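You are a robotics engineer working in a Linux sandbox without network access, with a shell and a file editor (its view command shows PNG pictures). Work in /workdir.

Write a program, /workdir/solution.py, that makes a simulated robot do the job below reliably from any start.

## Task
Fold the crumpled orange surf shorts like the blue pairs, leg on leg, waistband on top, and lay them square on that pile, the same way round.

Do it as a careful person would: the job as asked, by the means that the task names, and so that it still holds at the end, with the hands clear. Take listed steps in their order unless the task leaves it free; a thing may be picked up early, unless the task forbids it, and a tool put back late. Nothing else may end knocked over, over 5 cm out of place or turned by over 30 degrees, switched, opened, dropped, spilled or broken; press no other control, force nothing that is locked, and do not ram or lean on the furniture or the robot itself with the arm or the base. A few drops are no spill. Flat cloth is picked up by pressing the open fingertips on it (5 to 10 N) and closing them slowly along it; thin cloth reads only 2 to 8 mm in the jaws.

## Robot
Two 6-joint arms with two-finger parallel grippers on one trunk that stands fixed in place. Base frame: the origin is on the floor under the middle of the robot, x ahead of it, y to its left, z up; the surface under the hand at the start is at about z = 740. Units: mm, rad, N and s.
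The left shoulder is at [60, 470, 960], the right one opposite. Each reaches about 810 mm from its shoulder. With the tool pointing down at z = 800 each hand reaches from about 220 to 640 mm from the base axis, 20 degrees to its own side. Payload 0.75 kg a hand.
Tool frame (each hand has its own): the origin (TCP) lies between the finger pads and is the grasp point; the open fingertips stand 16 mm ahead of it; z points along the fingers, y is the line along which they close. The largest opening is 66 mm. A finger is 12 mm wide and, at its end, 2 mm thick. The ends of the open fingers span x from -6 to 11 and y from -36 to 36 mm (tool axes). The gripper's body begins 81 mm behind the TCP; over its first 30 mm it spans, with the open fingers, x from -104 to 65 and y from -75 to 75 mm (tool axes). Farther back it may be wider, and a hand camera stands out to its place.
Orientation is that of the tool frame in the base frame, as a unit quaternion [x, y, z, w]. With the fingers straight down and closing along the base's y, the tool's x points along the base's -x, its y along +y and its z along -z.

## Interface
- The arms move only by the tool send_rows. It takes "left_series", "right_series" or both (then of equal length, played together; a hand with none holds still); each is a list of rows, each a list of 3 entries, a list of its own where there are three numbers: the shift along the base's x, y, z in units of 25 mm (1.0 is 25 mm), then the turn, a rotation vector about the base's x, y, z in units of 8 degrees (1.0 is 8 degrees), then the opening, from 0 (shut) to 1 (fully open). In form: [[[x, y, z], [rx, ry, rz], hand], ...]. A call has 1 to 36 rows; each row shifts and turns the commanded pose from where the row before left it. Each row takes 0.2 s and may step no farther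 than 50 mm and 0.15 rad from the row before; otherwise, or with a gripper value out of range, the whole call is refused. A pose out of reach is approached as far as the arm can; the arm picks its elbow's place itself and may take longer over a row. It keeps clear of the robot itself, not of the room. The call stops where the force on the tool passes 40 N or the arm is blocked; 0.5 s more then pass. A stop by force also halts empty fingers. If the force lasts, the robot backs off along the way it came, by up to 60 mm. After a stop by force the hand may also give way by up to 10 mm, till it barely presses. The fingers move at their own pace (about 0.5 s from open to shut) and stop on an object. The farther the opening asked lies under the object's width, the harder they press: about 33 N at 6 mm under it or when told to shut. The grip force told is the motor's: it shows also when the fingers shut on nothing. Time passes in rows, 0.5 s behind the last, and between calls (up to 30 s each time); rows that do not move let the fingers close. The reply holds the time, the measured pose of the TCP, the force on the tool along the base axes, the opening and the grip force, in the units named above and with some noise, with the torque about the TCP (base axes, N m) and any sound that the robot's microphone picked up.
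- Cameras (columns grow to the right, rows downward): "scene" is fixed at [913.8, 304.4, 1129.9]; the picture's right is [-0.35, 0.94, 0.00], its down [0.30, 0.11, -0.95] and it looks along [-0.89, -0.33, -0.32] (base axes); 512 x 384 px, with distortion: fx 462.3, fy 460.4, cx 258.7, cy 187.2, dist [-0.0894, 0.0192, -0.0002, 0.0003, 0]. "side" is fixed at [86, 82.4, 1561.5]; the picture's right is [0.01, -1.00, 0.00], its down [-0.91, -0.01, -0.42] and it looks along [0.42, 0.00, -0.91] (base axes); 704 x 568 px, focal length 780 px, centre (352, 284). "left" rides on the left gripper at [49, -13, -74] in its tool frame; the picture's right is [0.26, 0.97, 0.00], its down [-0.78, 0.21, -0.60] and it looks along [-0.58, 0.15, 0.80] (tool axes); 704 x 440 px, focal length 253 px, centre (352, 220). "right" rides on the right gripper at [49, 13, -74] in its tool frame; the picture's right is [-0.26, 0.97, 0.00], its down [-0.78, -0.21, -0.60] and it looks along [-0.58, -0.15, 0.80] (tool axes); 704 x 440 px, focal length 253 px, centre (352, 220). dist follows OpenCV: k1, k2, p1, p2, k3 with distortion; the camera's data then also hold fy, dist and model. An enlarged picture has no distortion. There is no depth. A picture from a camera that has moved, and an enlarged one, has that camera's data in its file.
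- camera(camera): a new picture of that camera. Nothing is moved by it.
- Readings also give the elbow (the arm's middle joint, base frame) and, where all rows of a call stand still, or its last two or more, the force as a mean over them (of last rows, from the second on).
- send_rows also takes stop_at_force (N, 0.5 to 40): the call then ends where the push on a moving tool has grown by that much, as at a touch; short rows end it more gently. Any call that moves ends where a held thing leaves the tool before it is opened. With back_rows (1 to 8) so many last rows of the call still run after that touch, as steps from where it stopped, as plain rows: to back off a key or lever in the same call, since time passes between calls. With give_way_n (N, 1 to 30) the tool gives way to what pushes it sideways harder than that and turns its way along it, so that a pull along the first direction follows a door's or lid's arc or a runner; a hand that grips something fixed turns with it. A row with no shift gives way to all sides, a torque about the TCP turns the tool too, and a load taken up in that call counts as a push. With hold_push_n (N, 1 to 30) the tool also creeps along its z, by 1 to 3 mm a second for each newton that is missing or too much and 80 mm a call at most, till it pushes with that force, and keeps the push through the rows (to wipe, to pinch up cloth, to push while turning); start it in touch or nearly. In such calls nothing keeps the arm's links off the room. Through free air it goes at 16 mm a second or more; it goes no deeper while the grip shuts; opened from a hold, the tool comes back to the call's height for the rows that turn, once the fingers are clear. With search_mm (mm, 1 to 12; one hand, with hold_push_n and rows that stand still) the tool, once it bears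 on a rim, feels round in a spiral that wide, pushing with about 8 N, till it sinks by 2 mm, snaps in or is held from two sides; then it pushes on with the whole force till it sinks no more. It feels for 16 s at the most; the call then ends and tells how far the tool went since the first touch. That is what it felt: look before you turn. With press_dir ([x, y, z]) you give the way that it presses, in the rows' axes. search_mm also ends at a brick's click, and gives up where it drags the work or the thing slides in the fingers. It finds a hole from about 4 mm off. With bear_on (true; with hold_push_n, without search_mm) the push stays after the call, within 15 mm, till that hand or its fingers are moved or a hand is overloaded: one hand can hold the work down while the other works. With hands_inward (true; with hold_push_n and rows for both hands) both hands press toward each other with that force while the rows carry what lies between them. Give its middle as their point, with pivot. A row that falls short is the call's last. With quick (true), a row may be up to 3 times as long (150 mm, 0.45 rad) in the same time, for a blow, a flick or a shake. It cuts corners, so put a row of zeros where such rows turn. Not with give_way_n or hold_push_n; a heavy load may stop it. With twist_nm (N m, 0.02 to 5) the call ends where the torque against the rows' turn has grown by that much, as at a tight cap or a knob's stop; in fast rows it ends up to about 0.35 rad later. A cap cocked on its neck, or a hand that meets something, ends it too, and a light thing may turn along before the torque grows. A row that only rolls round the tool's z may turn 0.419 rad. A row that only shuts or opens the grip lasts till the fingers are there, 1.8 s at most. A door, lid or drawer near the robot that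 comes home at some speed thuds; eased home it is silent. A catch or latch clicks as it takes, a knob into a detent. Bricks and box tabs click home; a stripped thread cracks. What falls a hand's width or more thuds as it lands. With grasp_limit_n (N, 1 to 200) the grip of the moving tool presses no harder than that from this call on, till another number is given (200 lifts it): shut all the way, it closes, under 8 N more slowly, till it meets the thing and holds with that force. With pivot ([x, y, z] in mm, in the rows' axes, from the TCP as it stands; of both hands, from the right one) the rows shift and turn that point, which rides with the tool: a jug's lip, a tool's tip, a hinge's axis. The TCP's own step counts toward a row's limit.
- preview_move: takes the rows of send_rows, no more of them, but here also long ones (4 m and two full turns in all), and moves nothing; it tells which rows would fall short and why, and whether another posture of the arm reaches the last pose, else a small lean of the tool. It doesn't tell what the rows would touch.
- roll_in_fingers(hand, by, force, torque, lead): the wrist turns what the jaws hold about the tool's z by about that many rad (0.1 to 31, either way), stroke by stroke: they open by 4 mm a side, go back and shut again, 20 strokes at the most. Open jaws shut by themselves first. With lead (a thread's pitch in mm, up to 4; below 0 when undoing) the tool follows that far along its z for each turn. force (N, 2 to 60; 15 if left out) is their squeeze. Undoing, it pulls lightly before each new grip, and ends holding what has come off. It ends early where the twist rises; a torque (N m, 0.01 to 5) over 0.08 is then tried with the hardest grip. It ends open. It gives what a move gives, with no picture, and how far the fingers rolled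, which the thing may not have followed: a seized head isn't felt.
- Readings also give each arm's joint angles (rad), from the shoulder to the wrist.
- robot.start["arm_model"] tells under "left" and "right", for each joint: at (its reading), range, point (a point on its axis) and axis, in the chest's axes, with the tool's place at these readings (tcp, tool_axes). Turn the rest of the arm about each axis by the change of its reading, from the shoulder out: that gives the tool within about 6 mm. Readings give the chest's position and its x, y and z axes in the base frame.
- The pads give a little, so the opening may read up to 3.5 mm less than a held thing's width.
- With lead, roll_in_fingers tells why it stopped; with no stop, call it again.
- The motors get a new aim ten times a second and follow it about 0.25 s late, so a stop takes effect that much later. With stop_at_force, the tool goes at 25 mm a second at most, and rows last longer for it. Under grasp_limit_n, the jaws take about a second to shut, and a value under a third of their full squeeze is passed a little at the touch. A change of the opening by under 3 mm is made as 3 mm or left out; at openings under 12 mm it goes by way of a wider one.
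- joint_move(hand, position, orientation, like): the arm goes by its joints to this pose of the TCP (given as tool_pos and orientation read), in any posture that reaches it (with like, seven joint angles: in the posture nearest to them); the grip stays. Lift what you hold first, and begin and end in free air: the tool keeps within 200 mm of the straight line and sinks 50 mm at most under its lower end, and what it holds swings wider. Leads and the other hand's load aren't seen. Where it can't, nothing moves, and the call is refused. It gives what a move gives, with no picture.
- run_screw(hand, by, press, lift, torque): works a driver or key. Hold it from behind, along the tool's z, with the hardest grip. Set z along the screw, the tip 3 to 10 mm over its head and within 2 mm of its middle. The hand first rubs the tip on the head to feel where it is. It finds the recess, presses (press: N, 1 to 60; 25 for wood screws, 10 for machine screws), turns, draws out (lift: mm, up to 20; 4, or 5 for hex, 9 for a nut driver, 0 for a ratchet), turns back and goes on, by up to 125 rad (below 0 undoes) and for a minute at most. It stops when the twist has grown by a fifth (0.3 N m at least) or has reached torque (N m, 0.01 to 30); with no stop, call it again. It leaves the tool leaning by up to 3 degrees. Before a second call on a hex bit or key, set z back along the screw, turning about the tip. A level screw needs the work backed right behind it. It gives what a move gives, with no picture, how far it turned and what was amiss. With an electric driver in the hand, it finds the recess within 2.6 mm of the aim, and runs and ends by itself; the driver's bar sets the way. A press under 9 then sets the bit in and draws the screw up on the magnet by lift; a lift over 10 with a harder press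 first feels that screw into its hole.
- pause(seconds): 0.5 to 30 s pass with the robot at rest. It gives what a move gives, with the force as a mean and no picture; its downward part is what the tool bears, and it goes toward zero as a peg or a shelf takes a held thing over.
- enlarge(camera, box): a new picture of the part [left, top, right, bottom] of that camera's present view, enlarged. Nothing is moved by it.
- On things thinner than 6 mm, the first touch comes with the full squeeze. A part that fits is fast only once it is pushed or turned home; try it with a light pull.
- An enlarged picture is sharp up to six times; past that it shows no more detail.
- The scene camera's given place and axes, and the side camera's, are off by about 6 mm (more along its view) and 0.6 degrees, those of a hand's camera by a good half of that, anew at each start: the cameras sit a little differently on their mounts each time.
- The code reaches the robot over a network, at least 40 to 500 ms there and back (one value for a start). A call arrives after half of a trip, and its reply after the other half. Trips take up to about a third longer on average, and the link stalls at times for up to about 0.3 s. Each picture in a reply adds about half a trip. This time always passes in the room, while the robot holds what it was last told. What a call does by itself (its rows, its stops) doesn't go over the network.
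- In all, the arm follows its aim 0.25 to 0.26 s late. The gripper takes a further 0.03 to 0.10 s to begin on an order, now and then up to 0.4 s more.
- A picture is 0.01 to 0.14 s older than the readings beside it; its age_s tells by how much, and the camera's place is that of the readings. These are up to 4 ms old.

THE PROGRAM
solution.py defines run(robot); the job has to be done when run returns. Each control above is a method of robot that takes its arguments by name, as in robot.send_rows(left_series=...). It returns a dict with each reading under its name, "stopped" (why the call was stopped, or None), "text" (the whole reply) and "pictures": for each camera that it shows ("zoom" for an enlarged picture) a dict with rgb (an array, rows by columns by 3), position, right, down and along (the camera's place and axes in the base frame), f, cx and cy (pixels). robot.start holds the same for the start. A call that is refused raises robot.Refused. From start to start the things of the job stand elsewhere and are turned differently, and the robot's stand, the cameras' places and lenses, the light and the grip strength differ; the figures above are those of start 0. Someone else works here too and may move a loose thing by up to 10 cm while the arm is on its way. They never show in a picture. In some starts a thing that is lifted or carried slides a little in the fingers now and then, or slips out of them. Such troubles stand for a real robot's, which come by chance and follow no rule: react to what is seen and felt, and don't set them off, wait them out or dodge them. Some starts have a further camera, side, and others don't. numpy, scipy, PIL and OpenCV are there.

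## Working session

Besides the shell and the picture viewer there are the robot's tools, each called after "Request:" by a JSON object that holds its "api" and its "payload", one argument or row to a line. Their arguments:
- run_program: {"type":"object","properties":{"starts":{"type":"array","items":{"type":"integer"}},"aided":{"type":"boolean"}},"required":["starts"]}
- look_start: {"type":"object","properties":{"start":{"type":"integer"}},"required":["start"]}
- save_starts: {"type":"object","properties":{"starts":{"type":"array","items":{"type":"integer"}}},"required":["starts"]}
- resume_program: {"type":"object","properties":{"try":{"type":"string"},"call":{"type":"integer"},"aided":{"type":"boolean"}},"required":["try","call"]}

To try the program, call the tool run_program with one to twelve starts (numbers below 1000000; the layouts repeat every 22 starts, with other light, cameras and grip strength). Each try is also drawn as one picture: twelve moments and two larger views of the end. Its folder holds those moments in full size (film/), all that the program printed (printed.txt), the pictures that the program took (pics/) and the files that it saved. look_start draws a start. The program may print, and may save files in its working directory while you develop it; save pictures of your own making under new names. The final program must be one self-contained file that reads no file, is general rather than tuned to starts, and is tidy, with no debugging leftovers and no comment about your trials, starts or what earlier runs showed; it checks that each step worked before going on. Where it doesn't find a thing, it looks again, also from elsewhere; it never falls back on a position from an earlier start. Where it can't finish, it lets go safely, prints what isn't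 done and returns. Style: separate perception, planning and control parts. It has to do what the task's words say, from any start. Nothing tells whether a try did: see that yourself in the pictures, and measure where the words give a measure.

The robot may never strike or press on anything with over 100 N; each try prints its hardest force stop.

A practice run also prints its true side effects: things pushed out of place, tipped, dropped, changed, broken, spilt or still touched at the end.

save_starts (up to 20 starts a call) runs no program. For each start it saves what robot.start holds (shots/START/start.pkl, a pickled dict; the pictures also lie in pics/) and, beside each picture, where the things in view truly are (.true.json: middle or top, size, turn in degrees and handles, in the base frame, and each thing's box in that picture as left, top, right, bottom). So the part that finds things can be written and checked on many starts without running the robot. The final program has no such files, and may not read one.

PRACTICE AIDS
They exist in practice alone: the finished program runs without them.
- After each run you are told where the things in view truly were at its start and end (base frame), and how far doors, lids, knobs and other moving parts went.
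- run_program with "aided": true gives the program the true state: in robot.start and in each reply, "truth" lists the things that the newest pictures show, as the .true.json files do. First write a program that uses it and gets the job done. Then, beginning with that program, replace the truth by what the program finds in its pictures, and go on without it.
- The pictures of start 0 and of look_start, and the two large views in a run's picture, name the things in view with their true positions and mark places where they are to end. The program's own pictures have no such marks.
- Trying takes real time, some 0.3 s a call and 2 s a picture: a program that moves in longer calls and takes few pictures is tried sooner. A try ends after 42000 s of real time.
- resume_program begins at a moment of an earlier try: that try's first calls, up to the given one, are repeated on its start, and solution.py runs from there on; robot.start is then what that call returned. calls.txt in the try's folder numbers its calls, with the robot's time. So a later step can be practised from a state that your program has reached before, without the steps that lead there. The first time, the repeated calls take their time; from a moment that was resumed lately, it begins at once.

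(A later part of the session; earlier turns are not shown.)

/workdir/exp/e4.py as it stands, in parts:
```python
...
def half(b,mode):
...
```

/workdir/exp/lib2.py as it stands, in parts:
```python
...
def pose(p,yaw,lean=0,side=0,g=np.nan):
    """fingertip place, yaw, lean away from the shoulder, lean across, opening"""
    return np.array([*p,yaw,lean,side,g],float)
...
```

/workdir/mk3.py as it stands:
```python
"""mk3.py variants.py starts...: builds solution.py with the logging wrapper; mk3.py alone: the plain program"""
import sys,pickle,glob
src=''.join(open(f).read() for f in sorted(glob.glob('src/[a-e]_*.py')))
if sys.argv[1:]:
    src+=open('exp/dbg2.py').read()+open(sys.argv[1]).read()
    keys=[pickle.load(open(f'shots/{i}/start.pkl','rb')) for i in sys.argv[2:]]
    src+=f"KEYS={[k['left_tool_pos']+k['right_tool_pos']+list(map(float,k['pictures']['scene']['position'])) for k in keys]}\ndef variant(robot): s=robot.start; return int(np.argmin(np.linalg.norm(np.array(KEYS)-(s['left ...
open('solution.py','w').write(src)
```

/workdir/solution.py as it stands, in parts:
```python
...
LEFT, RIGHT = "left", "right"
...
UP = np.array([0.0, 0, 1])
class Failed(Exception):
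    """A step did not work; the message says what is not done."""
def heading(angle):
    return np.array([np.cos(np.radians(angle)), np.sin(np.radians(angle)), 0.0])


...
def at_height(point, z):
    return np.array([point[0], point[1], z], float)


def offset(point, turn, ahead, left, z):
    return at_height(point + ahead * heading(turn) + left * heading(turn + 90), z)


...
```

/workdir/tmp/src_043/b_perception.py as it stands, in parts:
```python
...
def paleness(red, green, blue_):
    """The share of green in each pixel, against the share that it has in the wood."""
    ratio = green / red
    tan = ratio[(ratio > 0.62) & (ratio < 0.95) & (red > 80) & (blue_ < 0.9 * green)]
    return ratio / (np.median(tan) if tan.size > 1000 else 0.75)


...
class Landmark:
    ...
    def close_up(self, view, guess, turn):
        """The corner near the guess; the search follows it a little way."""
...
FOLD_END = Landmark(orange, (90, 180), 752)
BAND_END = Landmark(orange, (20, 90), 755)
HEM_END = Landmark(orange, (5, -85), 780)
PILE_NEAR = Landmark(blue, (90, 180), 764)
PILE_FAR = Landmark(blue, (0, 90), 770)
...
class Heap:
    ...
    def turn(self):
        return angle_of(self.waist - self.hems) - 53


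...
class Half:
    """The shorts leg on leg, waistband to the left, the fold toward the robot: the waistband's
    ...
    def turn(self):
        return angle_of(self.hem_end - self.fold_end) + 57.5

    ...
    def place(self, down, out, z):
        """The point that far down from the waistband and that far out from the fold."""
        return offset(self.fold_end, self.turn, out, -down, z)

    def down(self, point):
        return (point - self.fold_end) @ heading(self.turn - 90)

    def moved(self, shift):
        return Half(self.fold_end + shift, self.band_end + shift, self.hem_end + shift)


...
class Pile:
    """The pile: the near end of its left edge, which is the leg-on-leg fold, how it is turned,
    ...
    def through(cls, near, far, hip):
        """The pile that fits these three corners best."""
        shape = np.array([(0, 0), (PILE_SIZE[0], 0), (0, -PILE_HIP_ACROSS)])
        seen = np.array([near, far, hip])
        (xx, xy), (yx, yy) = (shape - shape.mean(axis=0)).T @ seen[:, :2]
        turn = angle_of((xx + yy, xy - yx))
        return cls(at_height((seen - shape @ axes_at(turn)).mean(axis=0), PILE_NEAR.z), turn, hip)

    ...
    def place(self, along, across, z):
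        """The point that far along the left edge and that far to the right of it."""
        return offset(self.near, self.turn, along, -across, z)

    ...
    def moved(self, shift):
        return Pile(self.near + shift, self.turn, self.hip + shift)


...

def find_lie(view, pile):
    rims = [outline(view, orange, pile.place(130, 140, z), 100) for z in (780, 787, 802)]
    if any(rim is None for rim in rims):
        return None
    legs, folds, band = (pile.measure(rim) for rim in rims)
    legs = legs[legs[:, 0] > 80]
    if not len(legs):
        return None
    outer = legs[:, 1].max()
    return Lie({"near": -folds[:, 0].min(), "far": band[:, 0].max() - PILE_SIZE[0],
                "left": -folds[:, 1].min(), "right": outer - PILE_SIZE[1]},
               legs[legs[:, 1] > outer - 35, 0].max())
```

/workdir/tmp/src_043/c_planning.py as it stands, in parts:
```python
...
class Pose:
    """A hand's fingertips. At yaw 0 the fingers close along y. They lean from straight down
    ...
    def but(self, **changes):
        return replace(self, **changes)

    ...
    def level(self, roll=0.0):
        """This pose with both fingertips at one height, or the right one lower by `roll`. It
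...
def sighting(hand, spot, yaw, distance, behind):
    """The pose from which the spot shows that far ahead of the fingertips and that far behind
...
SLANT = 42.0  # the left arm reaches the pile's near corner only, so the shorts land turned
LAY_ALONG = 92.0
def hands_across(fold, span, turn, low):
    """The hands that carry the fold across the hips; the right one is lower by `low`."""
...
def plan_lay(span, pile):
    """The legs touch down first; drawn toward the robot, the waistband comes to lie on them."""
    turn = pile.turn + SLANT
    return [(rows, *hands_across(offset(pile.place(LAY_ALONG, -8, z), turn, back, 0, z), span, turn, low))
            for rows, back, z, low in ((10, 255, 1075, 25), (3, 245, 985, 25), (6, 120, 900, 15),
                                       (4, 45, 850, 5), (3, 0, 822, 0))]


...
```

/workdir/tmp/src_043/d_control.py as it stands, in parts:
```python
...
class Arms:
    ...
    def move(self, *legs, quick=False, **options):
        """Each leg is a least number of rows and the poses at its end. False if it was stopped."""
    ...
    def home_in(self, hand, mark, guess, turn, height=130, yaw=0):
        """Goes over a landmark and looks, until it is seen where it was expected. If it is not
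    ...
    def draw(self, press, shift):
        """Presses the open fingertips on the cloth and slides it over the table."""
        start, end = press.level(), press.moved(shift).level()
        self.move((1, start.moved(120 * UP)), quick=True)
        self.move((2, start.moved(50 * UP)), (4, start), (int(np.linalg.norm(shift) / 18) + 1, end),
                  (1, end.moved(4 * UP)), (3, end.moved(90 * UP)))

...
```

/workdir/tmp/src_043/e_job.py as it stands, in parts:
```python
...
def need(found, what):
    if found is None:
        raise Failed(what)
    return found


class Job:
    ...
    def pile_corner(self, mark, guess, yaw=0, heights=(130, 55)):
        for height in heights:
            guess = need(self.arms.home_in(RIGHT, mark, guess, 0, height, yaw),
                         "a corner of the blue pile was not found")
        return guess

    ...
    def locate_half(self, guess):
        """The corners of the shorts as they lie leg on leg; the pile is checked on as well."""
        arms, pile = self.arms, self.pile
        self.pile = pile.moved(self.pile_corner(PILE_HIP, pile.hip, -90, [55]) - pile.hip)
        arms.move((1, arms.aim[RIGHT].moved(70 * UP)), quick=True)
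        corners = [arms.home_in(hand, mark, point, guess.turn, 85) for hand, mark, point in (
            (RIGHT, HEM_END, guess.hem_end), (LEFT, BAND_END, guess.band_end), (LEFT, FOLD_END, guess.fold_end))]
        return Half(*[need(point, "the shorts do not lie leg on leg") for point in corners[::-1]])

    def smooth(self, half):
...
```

```bash
cd /workdir; python mk3.py; awk 'length>100{print FILENAME": "FNR": "length": "$0}' src/*.py; cat pk.py; cat lg2.py; cat dry5.py | head -70
```

```text
src/b_perception.py: 41: 107:         mask = cv2.morphologyEx(colour(self.rgb).astype(np.uint8), cv2.MORPH_OPEN, np.ones((least, least)))
src/b_perception.py: 104: 101:     return (paleness(red, green, blue_) < 0.77 + 0.13 * np.clip((red - 240) / 15, 0, 1)) & (red > 75)
src/b_perception.py: 109: 110:     return (np.abs(paleness(red, green, blue_) - 1) < 0.09) & (red > 75) & (red < 245) & (blue_ < 0.9 * green)
src/b_perception.py: 350: 109:         seen = [mark.close_up(turned, point, pile.turn) for mark, point in zip((PILE_NEAR, PILE_FAR), guess)]
src/c_planning.py: 29: 103:         turn = Rotation.from_rotvec(np.radians(lean)) * Rotation.from_rotvec(np.radians(self.yaw * UP))
src/c_planning.py: 140: 102:         return self.pose.moved(self.rake * share + rise * UP, opening=self.pose.opening * (1 - share))
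src/c_planning.py: 244: 101:     return pin, start, [start.moved(85 * heading(half.turn - course)).level() for course in (60, 90)]
src/c_planning.py: 298: 106:     return [(rows, *hands_across(offset(pile.place(LAY_ALONG, -8, z), turn, back, 0, z), span, turn, low))
src/d_control.py: 65: 104:                 row = min([int(number.group(1)) if number else 1] + [len(s) for s in part.values()]) - 1
src/d_control.py: 106: 103:             self.move((1, sighting(hand, at_height(guess, mark.z), yaw, distance, behind)), quick=True)
src/e_job.py: 42: 107:         self.pile = pile = Pile.through(self.pile_corner(PILE_NEAR, near), self.pile_corner(PILE_FAR, far),
src/e_job.py: 155: 113:             (RIGHT, HEM_END, guess.hem_end), (LEFT, BAND_END, guess.band_end), (LEFT, FOLD_END, guess.fold_end))]
src/e_job.py: 164: 104:                 self.arms.draw(Pose(LEFT, half.place(55, 135, 729), 90 + half.turn), short + [0, 20, 0])
src/e_job.py: 198: 110:         arms.move((2, left.moved([0, 3, 0])), (2, left.moved([-25, 40, 25])), (2, left.moved([-45, 125, 90])))
src/e_job.py: 223: 103:                 raise Failed("the folded shorts slipped or caught before they were square on the pile")
src/e_job.py: 226: 116:         arms.move((2, down), (2, down.moved([-6, 0, 2], opening=0.45)), (3, down.moved([-12, 0, 70], opening=0.45)))
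src/e_job.py: 240: 107:             raise Failed("the shorts lie folded on the pile, but differ from it: " + ", ".join(lie.faults))
"""pk.py RUN cols starts: the views from over the pile after the lay, rectified"""
import sys
from tools import *
ims=[];labs=[]
for s in sys.argv[3:]:
    s,*sel=s.split(':'); R=f'runs/{sys.argv[1]}_start{s}'
    F=[f for f in sorted(glob.glob(R+'/pics/*right.png')) if json.load(open(f[:-4]+'.json'))['position'][2]>1150 and int(f[-13:-10])>25]
    for f in ([F[int(i)] for i in sel[0].split(',')] if sel else F):
        ims.append(rect(load(f),785,(210,650),(-640,-130),1.3)); labs.append(s+' '+f[-13:-10])
mont(ims,'tmp/a2.png',int(sys.argv[2]),ims[0].shape[1],labs)
"""lg2.py RUN start from to"""
import sys,json,numpy as np
from scipy.spatial.transform import Rotation as Rot
def tip(d,h): return np.array(d[h+'_tool_pos'])+16*Rot.from_quat(d[h+'_orientation']).as_matrix()[:,2]
I=lambda v:' '.join('%.0f'%x for x in v)
last=None
for l in open(f'runs/{sys.argv[1]}_start{sys.argv[2]}/log.jsonl'):
    d=json.loads(l); i=d['call']
    if not int(sys.argv[3])<=i<=int(sys.argv[4]): continue
    s=f"{i} {d['tag']} {d.get('time','')}"; show=False
    if 'left_tool_pos' in d and 'aim' in d:
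        show=True
        for h in('left','right'): s+=f" | {I(tip(d,h))} aim {I(d['aim'][h][:6])} o{d[h+'_opening']} F {I(d[h+'_force'])}"
    t=[x for x in d.get('truth',[]) if x['name'].startswith('orange')]
    if t and t[0]['own_corners']+[t[0]['neck']]!=last: t=t[0]; last=t['own_corners']+[t['neck']]; show=True; s+=' || '+', '.join(n+' '+I(p) for n,p in zip(['O0','O1','W2','W3','N'],last))+' top %.0f'%t['top_z']
    if show: print(s)
"""dry run of solution.py against a kinematic stub that draws flat outlines"""
import sys,pickle,json,numpy as np,os,importlib.util,cv2,time
from scipy.spatial.transform import Rotation as Rot
sys.path.insert(0,'/workdir/exp'); import lib2
AX=np.array([[0.2565,0.9666,0.0],[-0.775,0.2062,-0.5974],[-0.5776,0.1525,0.8021]])
HEAP=[(455,264,768),(442,266,765),(415,270,768),(385,222,750),(330,175,745),(355,140,745),(305,135,750),(290,103,752),(300,88,750),(290,72,752),(300,60,750),(385,-10,760),(470,0,750),(572,-22,745),(604,78,742),(500,200,750)]
PILE=[(-139,158),(139,158),(139,-27),(61,-60),(61,-158),(-139,-110)]
class Stub:
    class Refused(Exception): pass
    def __init__(s,i):
        s.start=pickle.load(open(f'/workdir/shots/{i}/start.pkl','rb')); T=s.start['truth']=[t for c in ('side','scene','right') for t in json.load(open(f'/workdir/shots/{i}/pics/000_{c}.true.json'))['things']]; s.s=dict(s.start); s.s.pop('arm_model')
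        s.t=[t for t in T if t['name'].startswith('orange')][0]; f,a=lib2.heap_frame(s.t); s.cloth=np.array([[*f(x,y),z] for x,y,z in HEAP])
        b=[t for t in T if 'blue' in t['name'] and t['centre'][2]>758] or [dict(name='blue',centre=[436,-410,764],yaw=-89)]; T+=b; s.pile=np.array([[x+b[0]['centre'][0],y+b[0]['centre'][1],768] for x,y in PILE]); s.k=0
        s.fing={h:(np.asarray(s.start['pictures'][h]['rgb']).max(2)<70)&(np.arange(440)[:,None]>135) for h in('left','right')}; s.n=0
    def send_rows(s,**k):
        s.s=dict(s.s); n=0; s.n+=1; was=s.s['left_opening']
        for h in('left','right'):
            J=[]
            for r in k.get(h+'_series',[]):
                m=3 if k.get('quick') else 1
                assert np.linalg.norm(r[0])*25<=50*m and np.radians(np.linalg.norm(r[1])*8)<=.15*m and 0<=r[2]<=1
                p=np.array(s.s[h+'_tool_pos'])+np.array(r[0])*25; s.s[h+'_tool_pos']=p.tolist(); R=Rot.from_rotvec(np.radians(r[1])*8)*Rot.from_quat(s.s[h+'_orientation'])
                s.s[h+'_orientation']=R.as_quat().tolist(); s.s[h+'_opening']=max(5.6,r[2]*66); w,j=lib2.joints(h,p,R.as_matrix()); J.append([w,*j])
            n=max(n,len(J)); J=np.array(J)
            if len(J) and (J[:,0].max()>598.5 or np.abs(np.diff(J[:,1],prepend=J[0,1])).max()>(45 if k.get('quick') else 25) or J[:,2].max()>120 or J[:,2].min()<8 or np.abs(J[:,3]).max()>165): print('\n  PLAN',s.n,h,'reach %.0f'%J[:,0].max(),'q4',J[:,1].round(),'q5',J[:,2].min().round(),J[:,2].max().round(),'q6',J[:,3].min().round(),J[:,3].max().round())
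        assert n<=36
        if was<6 and s.s["left_opening"]>6:
            s.k+=1; x,y,_=s.s['left_tool_pos']
            if s.k==1: y-=45; s.cloth=np.array([(x-25,y,750),(x+160,y,750),(x+235,y-230,750),(x+265,y-455,750),(x-25,y-430,750)]); s.t=dict(s.t,own_corners=[[0,0,0]]*4,neck=[x,y,750]); s.pulled=False
            else: s.cloth=s.pile*[1,1,0]+[-15,20,782]; c=s.cloth.tolist(); s.t=dict(s.t,corners=c[:4],own_corners=[c[4],c[4],c[2],c[2]],neck=c[1])
        if s.k==0 and len(k.get('left_series',[]))>12 and 'right_series' not in k and not k.get('quick') and s.s['left_opening']>60: s.cloth=s.cloth+np.sum([r[0] for r in k['left_series']],0)*[25,25,0]
        if s.k==1 and not s.pulled and len(k.get('left_series',[]))>10 and 'right_series' not in k and not k.get('quick'): s.cloth=s.cloth+np.sum([r[0] for r in k['left_series']],0)*[25,25,0]; s.pulled=True
        s.s['time']=round(s.s['time']+n*.2+.7,1); return s.s
    def enlarge(s,**k): return {}
    def camera(s,camera):
        s.s['time']+=.3
        if camera not in('left','right'): return dict(truth=[s.t])
        R=Rot.from_quat(s.s[camera+'_orientation']).as_matrix(); m=np.array([1,1 if camera=='left' else -1,1]); A=AX*m*np.array([[m[1]],[1],[1]])@R.T; c=np.array(s.s[camera+'_tool_pos'])+R@(np.array([48.8,-12.8,-73.6])*m)
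        im=np.full((440,704,3),(165,125,85),np.uint8)
        for V,col in((s.pile,(40,80,170)),(s.cloth,(200,85,40))):
            X=np.concatenate([np.linspace(a,b,30) for a,b in zip(V,np.roll(V,-1,0))]); d=(X-c)@A.T; u=d[:,:2]/np.maximum(d[:,2:],5)*252.9+[351.5,219.5]; cv2.fillPoly(im,[np.round(u).astype(np.int32)],col)
        im[s.fing[camera]]=30
        if os.environ.get('SAVE'): cv2.imwrite(f'dry_{s.n}_{camera}.png',im[:,:,::-1])
        return dict(truth=[s.t],pictures={camera:dict(rgb=im,position=c,right=A[0],down=A[1],along=A[2],f=252.9,cx=352,cy=220)})
sp=importlib.util.spec_from_file_location('sol','/workdir/solution.py'); m=importlib.util.module_from_spec(sp); sys.modules['sol']=m; sp.loader.exec_module(m)
os.chdir('/workdir/tmp')
m.find_band_corner=lambda v,g,t,r:g
def feel(s,p): s.move((3,p)); s.move((3,p.moved([0,0,-25]))); return 740
m.Arms.feel_table=feel
m.packet_corner=lambda v,k,g,t,p:g
for i in sys.argv[1:]:
    print('\n== start',i); t=time.process_time(); m.run(Stub(int(i))); print('cpu %.1f'%(time.process_time()-t))
```

```bash
cd /workdir; cat > tmp/chk.py <<'E'
import re,glob,numpy as np
np.set_printoptions(suppress=True,precision=1,linewidth=200)
R=[]
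for d in sorted(glob.glob('runs/04[0-3]_start*')):
    s=open(d+'/printed.txt').read()
    o=re.findall(r'over (\S+) (\S+) (\S+) (\S+) hems (\S+) true (\S+) (\S+) (\S+) (\S+) (\S+);',s)
    if not o: continue
    a=np.array(o[-1][:9],float); R.append(a); print(d[5:],int(d.split('start')[1])%22,a[:4],a[5:],a[:4]-a[5:],len(o))
R=np.array(R); print('mean',(R[:,:4]-R[:,5:]).mean(0),'sd',(R[:,:4]-R[:,5:]).std(0)); print('true mean',R[-24:,5:].mean(0),R[-24:,5:].std(0)); print('seen mean',R[-24:,:4].mean(0),R[-24:,:4].std(0))
E
python tmp/chk.py
```

```text
Traceback (most recent call last):
  File "/workdir/tmp/chk.py", line 9, in <module>
    R=np.array(R); print('mean',(R[:,:4]-R[:,5:]).mean(0),'sd',(R[:,:4]-R[:,5:]).std(0)); print('true mean',R[-24:,5:].mean(0),R[-24:,5:].std(0)); print('seen mean',R[-24:,:4].mean(0),R[-24:,:4].std(0))
                                 ~^^^^^^
IndexError: too many indices for array: array is 1-dimensional, but 2 were indexed
```

```bash
cd /workdir; sed -i 's/true (\\S+) (\\S+) (\\S+) (\\S+) (\\S+);/true (\\S+) (\\S+) (\\S+) (\\S+) (\\S+) /' tmp/chk.py; python tmp/chk.py
```

```text
040_start23 1 [-17.  11.   1.  -8.] [-23.  18.  -2.  -6.] [ 6. -7.  3. -2.] 2
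040_start25 3 [-11.   9.   3. -20.] [ -8.   2.  -3. -23.] [-3.  7.  6.  3.] 2
040_start29 7 [-1. 12.  1. -3.] [-2. 10. -6. -2.] [ 1.  2.  7. -1.] 1
040_start31 9 [ 4.  9. -8.  1.] [  4.   4. -14.   0.] [0. 5. 6. 1.] 1
040_start33 11 [-13.  11.  -1.  -5.] [-16.  10.  -2.  -4.] [ 3.  1.  1. -1.] 1
040_start35 13 [-10.  18.   9. -17.] [ -8.  34.   3. -16.] [ -2. -16.   6.  -1.] 3
040_start36 14 [ -8.   0.   2. -15.] [ -7.  -6.  -1. -22.] [-1.  6.  3.  7.] 3
040_start37 15 [  8. -16.   0.  -7.] [ 15. -26.  -7.  -6.] [-7. 10.  7. -1.] 2
040_start41 19 [-13.  26.  -0. -15.] [-16.  16.  -5. -31.] [ 3. 10.  5. 16.] 3
040_start43 21 [ 8.  8.  5. -9.] [  1.  10.   2. -18.] [ 7. -2.  3.  9.] 2
040_start50 6 [-19.  12.   6. -22.] [-24.   4. -13. -25.] [ 5.  8. 19.  3.] 2
040_start52 8 [-6. 13. -3. -2.] [ -9.  14. -14.   0.] [ 3. -1. 11. -2.] 1
041_start35 13 [  2.  -1.  -4. -25.] [ -2.  -2.  -9. -24.] [ 4.  1.  5. -1.] 3
041_start41 19 [9. 8. 2. 2.] [ 12.  -0.  -5. -11.] [-3.  8.  7. 13.] 1
041_start44 0 [ 26. -44.   4. -18.] [ 20. -47. -12. -22.] [ 6.  3. 16.  4.] 2
041_start46 2 [-1. 13.  4. -9.] [ 6. 16. -2. -4.] [-7. -3.  6. -5.] 1
041_start48 4 [ 26. -18.   3.   8.] [ 20. -35.  -1.   9.] [ 6. 17.  4. -1.] 1
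041_start50 6 [ 45. -39.   2. -24.] [ 36. -52. -15. -29.] [ 9. 13. 17.  5.] 2
041_start57 13 [ 51. -14. 179.  12.] [ 75.  20. 202.  19.] [-24. -34. -23.  -7.] 1
041_start60 16 [ 13. -17.  -2. -13.] [  6. -17. -12. -16.] [ 7.  0. 10.  3.] 2
041_start61 17 [ 3.  2.  3. -4.] [12.  1. -2. -3.] [-9.  1.  5. -1.] 2
041_start64 20 [  1.   1.  -0. -17.] [  3.  -5.  -5. -22.] [-2.  6.  5.  5.] 2
042_start66 0 [  2.  -9.   4. -10.] [  9. -13.  -2. -11.] [-7.  4.  6.  1.] 3
042_start70 4 [-2. 10. -2.  1.] [  5.  -7.  -5. -10.] [-7. 17.  3. 11.] 1
042_start71 5 [-1.  6.  1. -4.] [ 3. -1. -4.  2.] [-4.  7.  5. -6.] 1
042_start72 6 [-18.  10.   1. -14.] [-11.  -3. -10. -14.] [-7. 13. 11.  0.] 2
042_start74 8 [-5.  7.  4.  3.] [-3.  9.  0.  2.] [-2. -2.  4.  1.] 1
042_start76 10 [ -3.  -8.  -3. -10.] [  5. -10. -11.  -9.] [-8.  2.  8. -1.] 2
042_start78 12 [14. -6. -3. -2.] [16. -3. -5. -2.] [-2. -3.  2.  0.] 1
042_start79 13 [  4. -22.   2. -13.] [  7. -23.  -3. -14.] [-3.  1.  5.  1.] 3
042_start82 16 [-2. -7. -2. -8.] [ -2. -10.  -5.  -7.] [ 0.  3.  3. -1.] 1
042_start84 18 [-11.  -6.  -1. -10.] [ -2.  -6. -16.  -6.] [-9.  0. 15. -4.] 4
042_start85 19 [  5.  14.   4. -10.] [  4.  14.  -4. -26.] [ 1.  0.  8. 16.] 2
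042_start87 21 [  5. -12.  -4. -15.] [  5.  -1.  -5. -12.] [  0. -11.   1.  -3.] 3
043_start102 14 [ 2.  3. -3.  5.] [  3.  -1. -14.   6.] [-1.  4. 11. -1.] 1
043_start103 15 [-19.  12.   1.  -6.] [-23.  -4.  -9. -15.] [ 4. 16. 10.  9.] 1
043_start106 18 [-4.  1. -2. -6.] [  0.  -6. -12.  -3.] [-4.  7. 10. -3.] 1
043_start109 21 [  2.   9.   0. -12.] [  1.   7.  -6. -25.] [ 1.  2.  6. 13.] 2
043_start123 13 [ -3. -11.   1. -15.] [  1. -10.  -5. -18.] [-4. -1.  6.  3.] 3
043_start88 0 [  1. -12.  -0.  -9.] [ 10. -14.  -7.  -9.] [-9.  2.  7.  0.] 1
043_start89 1 [-4.  1.  2.  1.] [-1.  4. -4.  6.] [-3. -3.  6. -5.] 1
043_start90 2 [10.  2. -1.  5.] [10.  2. -3.  5.] [0. 0. 2. 0.] 1
043_start91 3 [-9. 17. -6.  7.] [ -1.  12. -17.   5.] [-8.  5. 11.  2.] 1
043_start95 7 [-15.   9.  -1.  -6.] [-5.  6. -5. -3.] [-10.   3.   4.  -3.] 1
043_start97 9 [-7. 10. -1. -5.] [-16.   7. -13. -13.] [ 9.  3. 12.  8.] 1
043_start99 11 [-12.   9.   1.  -7.] [-8.  5. -6. -2.] [-4.  4.  7. -5.] 1
mean [-1.6  2.3  6.3  1.7] sd [6.2 8.4 6.  5.6]
true mean [ 0.3 -1.9 -7.1 -7.2] [8.4 8.8 4.5 9. ]
seen mean [-2.9  1.1 -0.3 -5.8] [ 8.1 10.   2.5  6.5]
```

```bash
cd /workdir; cat > tmp/ed44.py <<'E'
def sub(f,*pairs):
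    s=open('src/'+f).read()
    for a,b in pairs:
        assert s.count(a)==1,(f,a,s.count(a))
        s=s.replace(a,b)
    open('src/'+f,'w').write(s)
sub('b_perception.py',
('''        mask = cv2.morphologyEx(colour(self.rgb).astype(np.uint8), cv2.MORPH_OPEN, np.ones((least, least)))
        v, u = np.nonzero(mask)
''','''        mask = colour(self.rgb).astype(np.uint8)
        v, u = np.nonzero(cv2.morphologyEx(mask, cv2.MORPH_OPEN, np.ones((least, least))))
'''),
('''    return (paleness(red, green, blue_) < 0.77 + 0.13 * np.clip((red - 240) / 15, 0, 1)) & (red > 75)
''','''    limit = 0.77 + 0.13 * np.clip((red - 240) / 15, 0, 1)
    return (paleness(red, green, blue_) < limit) & (red > 75)
'''),
('''    return (np.abs(paleness(red, green, blue_) - 1) < 0.09) & (red > 75) & (red < 245) & (blue_ < 0.9 * green)
''','''    tan = (np.abs(paleness(red, green, blue_) - 1) < 0.09) & (blue_ < 0.9 * green)
    return tan & (red > 75) & (red < 245)
'''),
('''        seen = [mark.close_up(turned, point, pile.turn) for mark, point in zip((PILE_NEAR, PILE_FAR), guess)]
''','''        seen = [mark.close_up(turned, point, pile.turn)
                for mark, point in zip((PILE_NEAR, PILE_FAR), guess)]
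'''),
('(780, 787, 802)','(780, 787, 805)'),
('''def find_lie(view, pile):
''','''def find_lie(view, pile):
    """The legs, the folds and the waistband are each measured at their own height."""
'''))
sub('c_planning.py',
('''        turn = Rotation.from_rotvec(np.radians(lean)) * Rotation.from_rotvec(np.radians(self.yaw * UP))
        return turn.as_matrix() * [-1, 1, -1]
''','''        tilt, spin = Rotation.from_rotvec(np.radians([lean, self.yaw * UP])).as_matrix()
        return tilt @ spin * [-1, 1, -1]
'''),
('''        return self.pose.moved(self.rake * share + rise * UP, opening=self.pose.opening * (1 - share))
''','''        opening = self.pose.opening * (1 - share)
        return self.pose.moved(self.rake * share + rise * UP, opening=opening)
'''),
('''    return pin, start, [start.moved(85 * heading(half.turn - course)).level() for course in (60, 90)]
''','''    ends = [start.moved(85 * heading(half.turn - course)).level() for course in (60, 90)]
    return pin, start, ends
'''),
('''    turn = pile.turn + SLANT
    return [(rows, *hands_across(offset(pile.place(LAY_ALONG, -8, z), turn, back, 0, z), span, turn, low))
            for rows, back, z, low in ((10, 255, 1075, 25), (3, 245, 985, 25), (6, 120, 900, 15),
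                                       (4, 45, 850, 5), (3, 0, 822, 0))]
''','''    end, turn = pile.place(LAY_ALONG, -8, 0), pile.turn + SLANT
    return [(rows, *hands_across(offset(end, turn, back, 0, z), span, turn, low))
            for rows, back, z, low in ((10, 255, 1075, 25), (3, 245, 985, 25), (6, 120, 900, 15),
                                       (4, 45, 850, 5), (3, 0, 822, 0))]
'''))
sub('d_control.py',
('''                row = min([int(number.group(1)) if number else 1] + [len(s) for s in part.values()]) - 1
''','''                row = min(int(number.group(1)) if number else 1, *map(len, part.values())) - 1
'''),
('''            self.move((1, sighting(hand, at_height(guess, mark.z), yaw, distance, behind)), quick=True)
''','''            pose = sighting(hand, at_height(guess, mark.z), yaw, distance, behind)
            self.move((1, pose), quick=True)
'''))
sub('e_job.py',
('''        self.pile = pile = Pile.through(self.pile_corner(PILE_NEAR, near), self.pile_corner(PILE_FAR, far),
''','''        self.pile = pile = Pile.through(self.pile_corner(PILE_NEAR, near),
                                        self.pile_corner(PILE_FAR, far),
'''),
('''        corners = [arms.home_in(hand, mark, point, guess.turn, 85) for hand, mark, point in (
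            (RIGHT, HEM_END, guess.hem_end), (LEFT, BAND_END, guess.band_end), (LEFT, FOLD_END, guess.fold_end))]
        return Half(*[need(point, "the shorts do not lie leg on leg") for point in corners[::-1]])
''','''
        def find(hand, mark, point):
            return need(arms.home_in(hand, mark, point, guess.turn, 85),
                        "the shorts do not lie leg on leg")

        return Half(hem_end=find(RIGHT, HEM_END, guess.hem_end),
                    band_end=find(LEFT, BAND_END, guess.band_end),
                    fold_end=find(LEFT, FOLD_END, guess.fold_end))
'''),
('''                self.arms.draw(Pose(LEFT, half.place(55, 135, 729), 90 + half.turn), short + [0, 20, 0])
''','''                press = Pose(LEFT, half.place(55, 135, 729), 90 + half.turn)
                self.arms.draw(press, short + [0, 20, 0])
'''),
('''        arms.move((2, left.moved([0, 3, 0])), (2, left.moved([-25, 40, 25])), (2, left.moved([-45, 125, 90])))
''','''        arms.move(*[(2, left.moved(way)) for way in ([0, 3, 0], [-25, 40, 25], [-45, 125, 90])])
'''),
('''                raise Failed("the folded shorts slipped or caught before they were square on the pile")
''','''                raise Failed("the folded shorts slipped or caught before they lay square")
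'''),
('''        arms.move((2, down), (2, down.moved([-6, 0, 2], opening=0.45)), (3, down.moved([-12, 0, 70], opening=0.45)))
''','''        ajar = down.but(opening=0.45)
        arms.move((2, down), (2, ajar.moved([-6, 0, 2])), (3, ajar.moved([-12, 0, 70])))
'''),
('''            raise Failed("the shorts lie folded on the pile, but differ from it: " + ", ".join(lie.faults))
''','''            faults = ", ".join(lie.faults)
            raise Failed(f"the shorts lie folded on the pile, but differ from it: {faults}")
'''))
E
python tmp/ed44.py; python mk3.py; awk 'length>100{print FILENAME": "FNR": "length": "$0}' solution.py; python dry5.py 22 13; python -m pyflakes solution.py 2>&1 | head; python - <<'E'
import importlib.util,sys,numpy as np,glob
def load(name,src):
    import types; m=types.ModuleType(name); sys.modules[name]=m; exec(src,m.__dict__); return m
a=load('a',''.join(open(f).read() for f in sorted(glob.glob('/workdir/tmp/src_043/[a-e]_*.py')))); b=load('b',open('/workdir/solution.py').read())
r=np.random.default_rng(0)
print(max(np.abs(a.Pose('left',t,*q).axes-b.Pose('left',t,*q).axes).max() for t,q in [(r.uniform(0,900,3),r.uniform(-90,90,3)) for _ in range(100)]))
p=[m.plan_lay(180,m.Pile(np.array([294.,-254,764]),1,np.array([294.,-534,764]))) for m in (a,b)]
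print(max(np.abs(x[i].tip-y[i].tip).max() for x,y in zip(*p) for i in (1,2)))
E
```

```text
== start 22
Not done: the shorts lie folded on the pile, but differ from it: near edge by 18 mm, far edge by -32 mm, left edge by 19 mm
cpu 11.5

== start 13
Not done: the shorts lie folded on the pile, but differ from it: near edge by 17 mm, far edge by -33 mm, left edge by 19 mm
cpu 13.7
python3.13: No module named pyflakes
4.440892098500626e-16
0.0
```

Request:
{"api": "run_program", "payload": {
  "starts": [200,201,202,203,204,205,206,207,208,209,210,211],
  "aided": false
}}

```text
start 200: the program ran to its end; ended at 189 s after 128 calls; force stops 0; side effects: none; picture: runs/044_start200/film.png
truly, at the start (base frame, mm): orange surf shorts middle [464.0, 117.0, 767.0], its own corners (two of the hem, then the upper outer ends) [[495.0, 68.0, 741.0], [526.0, 189.0, 741.0], [512.0, 132.0, 753.0], [549.0, 90.0, 741.0]], the middle of its top edge [529.0, 244.0, 773.0], 24% lying open; folded blue shorts middle [436.0, -410.0, 764.0], turned -89.0 degrees; folded blue shorts middle [428.0, -413.0, 748.0], turned -91.0 degrees
truly, at the end (base frame, mm): orange surf shorts middle [413.0, -398.0, 783.0], its own corners (two of the hem, then the upper outer ends) [[451.0, -572.0, 776.0], [470.0, -561.0, 786.0], [534.0, -441.0, 774.0], [558.0, -441.0, 803.0]], the middle of its top edge [557.0, -264.0, 798.0], 30% lying open
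The shorts lie folded on the pile.

start 201: the program ran to its end; ended at 152 s after 112 calls; force stops 0; side effects: none; picture: runs/044_start201/film.png
truly, at the start (base frame, mm): orange surf shorts middle [474.0, 66.0, 767.0], its own corners (two of the hem, then the upper outer ends) [[513.0, 24.0, 741.0], [522.0, 148.0, 741.0], [519.0, 90.0, 753.0], [562.0, 54.0, 741.0]], the middle of its top edge [516.0, 203.0, 773.0], 24% lying open; folded blue shorts middle [436.0, -360.0, 764.0], turned -89.0 degrees; folded blue shorts middle [428.0, -363.0, 748.0], turned -91.0 degrees
truly, at the end (base frame, mm): orange surf shorts middle [435.0, -342.0, 784.0], its own corners (two of the hem, then the upper outer ends) [[477.0, -499.0, 774.0], [485.0, -510.0, 774.0], [580.0, -404.0, 778.0], [569.0, -395.0, 810.0]], the middle of its top edge [583.0, -225.0, 782.0], 29% lying open
The shorts lie folded on the pile.

start 202: the program ran to its end; ended at 184 s after 134 calls; force stops 0; side effects: none; picture: runs/044_start202/film.png
truly, at the start (base frame, mm): orange surf shorts middle [513.0, 61.0, 767.0], its own corners (two of the hem, then the upper outer ends) [[543.0, 11.0, 741.0], [577.0, 130.0, 741.0], [562.0, 75.0, 753.0], [597.0, 31.0, 741.0]], the middle of its top edge [582.0, 186.0, 773.0], 24% lying open; folded blue shorts middle [436.0, -410.0, 764.0], turned -89.0 degrees; folded blue shorts middle [428.0, -413.0, 748.0], turned -91.0 degrees
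truly, at the end (base frame, mm): orange surf shorts middle [426.0, -394.0, 783.0], its own corners (two of the hem, then the upper outer ends) [[476.0, -551.0, 780.0], [514.0, -538.0, 782.0], [573.0, -444.0, 779.0], [559.0, -447.0, 812.0]], the middle of its top edge [570.0, -276.0, 798.0], 30% lying open
The shorts lie folded on the pile.

start 203: the program ran to its end; ended at 197 s after 140 calls; force stops 0; side effects: none; picture: runs/044_start203/film.png
truly, at the start (base frame, mm): orange surf shorts middle [480.0, 6.0, 767.0], its own corners (two of the hem, then the upper outer ends) [[526.0, -30.0, 741.0], [514.0, 94.0, 741.0], [520.0, 37.0, 753.0], [570.0, 9.0, 741.0]], the middle of its top edge [499.0, 147.0, 773.0], 24% lying open; folded blue shorts middle [436.0, -410.0, 764.0], turned -89.0 degrees; folded blue shorts middle [428.0, -413.0, 748.0], turned -91.0 degrees
truly, at the end (base frame, mm): orange surf shorts middle [429.0, -392.0, 783.0], its own corners (two of the hem, then the upper outer ends) [[472.0, -555.0, 777.0], [509.0, -546.0, 771.0], [570.0, -451.0, 778.0], [569.0, -435.0, 809.0]], the middle of its top edge [573.0, -268.0, 783.0], 30% lying open
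The shorts lie folded on the pile.

start 204: the program ran to its end; ended at 154 s after 125 calls; force stops 0; side effects: none; picture: runs/044_start204/film.png
truly, at the start (base frame, mm): orange surf shorts middle [447.0, 39.0, 767.0], its own corners (two of the hem, then the upper outer ends) [[496.0, 9.0, 741.0], [471.0, 130.0, 741.0], [483.0, 74.0, 753.0], [535.0, 52.0, 741.0]], the middle of its top edge [450.0, 181.0, 773.0], 24% lying open
truly, at the end (base frame, mm): orange surf shorts middle [434.0, -393.0, 783.0], its own corners (two of the hem, then the upper outer ends) [[483.0, -542.0, 783.0], [513.0, -535.0, 780.0], [576.0, -450.0, 777.0], [566.0, -444.0, 812.0]], the middle of its top edge [576.0, -268.0, 798.0], 29% lying open
The shorts lie folded on the pile.

start 205: the program ran to its end; ended at 151 s after 122 calls; force stops 0; side effects: none; picture: runs/044_start205/film.png
truly, at the start (base frame, mm): orange surf shorts middle [488.0, 18.0, 767.0], its own corners (two of the hem, then the upper outer ends) [[536.0, -14.0, 741.0], [515.0, 108.0, 741.0], [525.0, 51.0, 753.0], [576.0, 28.0, 741.0]], the middle of its top edge [496.0, 160.0, 773.0], 24% lying open; folded blue shorts middle [436.0, -410.0, 764.0], turned -89.0 degrees; folded blue shorts middle [428.0, -413.0, 748.0], turned -91.0 degrees
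truly, at the end (base frame, mm): orange surf shorts middle [436.0, -401.0, 782.0], its own corners (two of the hem, then the upper outer ends) [[484.0, -571.0, 772.0], [501.0, -564.0, 786.0], [583.0, -457.0, 778.0], [569.0, -449.0, 810.0]], the middle of its top edge [585.0, -282.0, 788.0], 30% lying open
The shorts lie folded on the pile.

start 206: the program ran to its end; ended at 154 s after 110 calls; force stops 0; side effects: none; picture: runs/044_start206/film.png
truly, at the start (base frame, mm): orange surf shorts middle [451.0, 93.0, 767.0], its own corners (two of the hem, then the upper outer ends) [[491.0, 52.0, 741.0], [497.0, 176.0, 741.0], [495.0, 118.0, 753.0], [539.0, 84.0, 741.0]], the middle of its top edge [489.0, 231.0, 773.0], 24% lying open; folded blue shorts middle [436.0, -410.0, 764.0], turned -89.0 degrees; folded blue shorts middle [428.0, -413.0, 748.0], turned -91.0 degrees
truly, at the end (base frame, mm): orange surf shorts middle [435.0, -397.0, 782.0], its own corners (two of the hem, then the upper outer ends) [[472.0, -568.0, 773.0], [494.0, -556.0, 783.0], [592.0, -449.0, 778.0], [568.0, -449.0, 811.0]], the middle of its top edge [586.0, -283.0, 793.0], 30% lying open
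The shorts lie folded on the pile.

start 207: the program ran to its end; ended at 207 s after 127 calls; force stops 0; side effects: none; picture: runs/044_start207/film.png
truly, at the start (base frame, mm): orange surf shorts middle [478.0, 160.0, 767.0], its own corners (two of the hem, then the upper outer ends) [[530.0, 135.0, 741.0], [491.0, 253.0, 741.0], [510.0, 199.0, 753.0], [564.0, 183.0, 741.0]], the middle of its top edge [465.0, 302.0, 774.0], 24% lying open; folded blue shorts middle [436.0, -310.0, 764.0], turned -89.0 degrees; folded blue shorts middle [428.0, -313.0, 748.0], turned -91.0 degrees
truly, at the end (base frame, mm): orange surf shorts middle [435.0, -298.0, 784.0], its own corners (two of the hem, then the upper outer ends) [[470.0, -462.0, 776.0], [517.0, -447.0, 779.0], [578.0, -354.0, 777.0], [576.0, -348.0, 811.0]], the middle of its top edge [588.0, -172.0, 794.0], 31% lying open
The shorts lie folded on the pile.

start 208: the program ran to its end; ended at 166 s after 127 calls; force stops 0; side effects: none; picture: runs/044_start208/film.png
truly, at the start (base frame, mm): orange surf shorts middle [464.0, 24.0, 767.0], its own corners (two of the hem, then the upper outer ends) [[505.0, -16.0, 741.0], [507.0, 108.0, 741.0], [507.0, 51.0, 753.0], [553.0, 18.0, 741.0]], the middle of its top edge [498.0, 163.0, 773.0], 24% lying open
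truly, at the end (base frame, mm): orange surf shorts middle [422.0, -394.0, 782.0], its own corners (two of the hem, then the upper outer ends) [[479.0, -555.0, 779.0], [495.0, -558.0, 781.0], [570.0, -445.0, 780.0], [554.0, -437.0, 811.0]], the middle of its top edge [559.0, -271.0, 789.0], 30% lying open
The shorts lie folded on the pile.

start 209: the program ran to its end; ended at 165 s after 117 calls; force stops 0; side effects: none; picture: runs/044_start209/film.png
truly, at the start (base frame, mm): orange surf shorts middle [469.0, 63.0, 767.0], its own corners (two of the hem, then the upper outer ends) [[505.0, 19.0, 741.0], [520.0, 143.0, 741.0], [514.0, 85.0, 753.0], [556.0, 47.0, 741.0]], the middle of its top edge [516.0, 197.0, 773.0], 24% lying open; folded blue shorts middle [436.0, -410.0, 764.0], turned -89.0 degrees; folded blue shorts middle [428.0, -413.0, 748.0], turned -91.0 degrees
truly, at the end (base frame, mm): orange surf shorts middle [421.0, -393.0, 783.0], its own corners (two of the hem, then the upper outer ends) [[467.0, -560.0, 774.0], [464.0, -559.0, 786.0], [571.0, -448.0, 781.0], [555.0, -436.0, 811.0]], the middle of its top edge [565.0, -266.0, 782.0], 30% lying open
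The shorts lie folded on the pile.

start 210: the program ran to its end; ended at 145 s after 119 calls; force stops 0; side effects: none; picture: runs/044_start210/film.png
truly, at the start (base frame, mm): orange surf shorts middle [491.0, 3.0, 767.0], its own corners (two of the hem, then the upper outer ends) [[534.0, -34.0, 741.0], [529.0, 90.0, 741.0], [532.0, 32.0, 753.0], [580.0, 2.0, 741.0]], the middle of its top edge [517.0, 144.0, 773.0], 24% lying open; folded blue shorts middle [436.0, -410.0, 764.0], turned -89.0 degrees; folded blue shorts middle [428.0, -413.0, 748.0], turned -91.0 degrees
truly, at the end (base frame, mm): orange surf shorts middle [419.0, -400.0, 783.0], its own corners (two of the hem, then the upper outer ends) [[455.0, -577.0, 773.0], [476.0, -573.0, 775.0], [577.0, -446.0, 776.0], [561.0, -432.0, 811.0]], the middle of its top edge [562.0, -272.0, 796.0], 31% lying open
The shorts lie folded on the pile.

start 211: the program ran to its end; ended at 186 s after 137 calls; force stops 0; side effects: none; picture: runs/044_start211/film.png
truly, at the start (base frame, mm): orange surf shorts middle [498.0, 135.0, 767.0], its own corners (two of the hem, then the upper outer ends) [[531.0, 88.0, 741.0], [556.0, 210.0, 741.0], [545.0, 153.0, 753.0], [584.0, 112.0, 741.0]], the middle of its top edge [557.0, 265.0, 774.0], 24% lying open; folded blue shorts middle [486.0, -360.0, 764.0], turned -89.0 degrees; folded blue shorts middle [478.0, -363.0, 748.0], turned -91.0 degrees
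truly, at the end (base frame, mm): orange surf shorts middle [474.0, -343.0, 784.0], its own corners (two of the hem, then the upper outer ends) [[548.0, -500.0, 774.0], [534.0, -499.0, 782.0], [613.0, -389.0, 776.0], [598.0, -409.0, 809.0]], the middle of its top edge [615.0, -229.0, 797.0], 29% lying open
The shorts lie folded on the pile.
```

```bash
cd /workdir; mkdir -p tmp/src_044; cp src/*.py tmp/src_044/; python pk.py 044 4 200:-1 201:-1 202:-1 203:-1 204:-1 205:-1 206:-1 207:-1 208:-1 209:-1 210:-1 211:-1; ls runs/044_start200 runs/044_start200/film
```

```text
runs/044_start200:
calls.txt
film
film.png
pics
printed.txt
solution.py

runs/044_start200/film:
00_0s.png
01_12s.png
02_32s.png
03_46s.png
04_58s.png
05_75s.png
06_90s.png
07_118s.png
08_134s.png
09_150s.png
10_179s.png
11_189s.png
```

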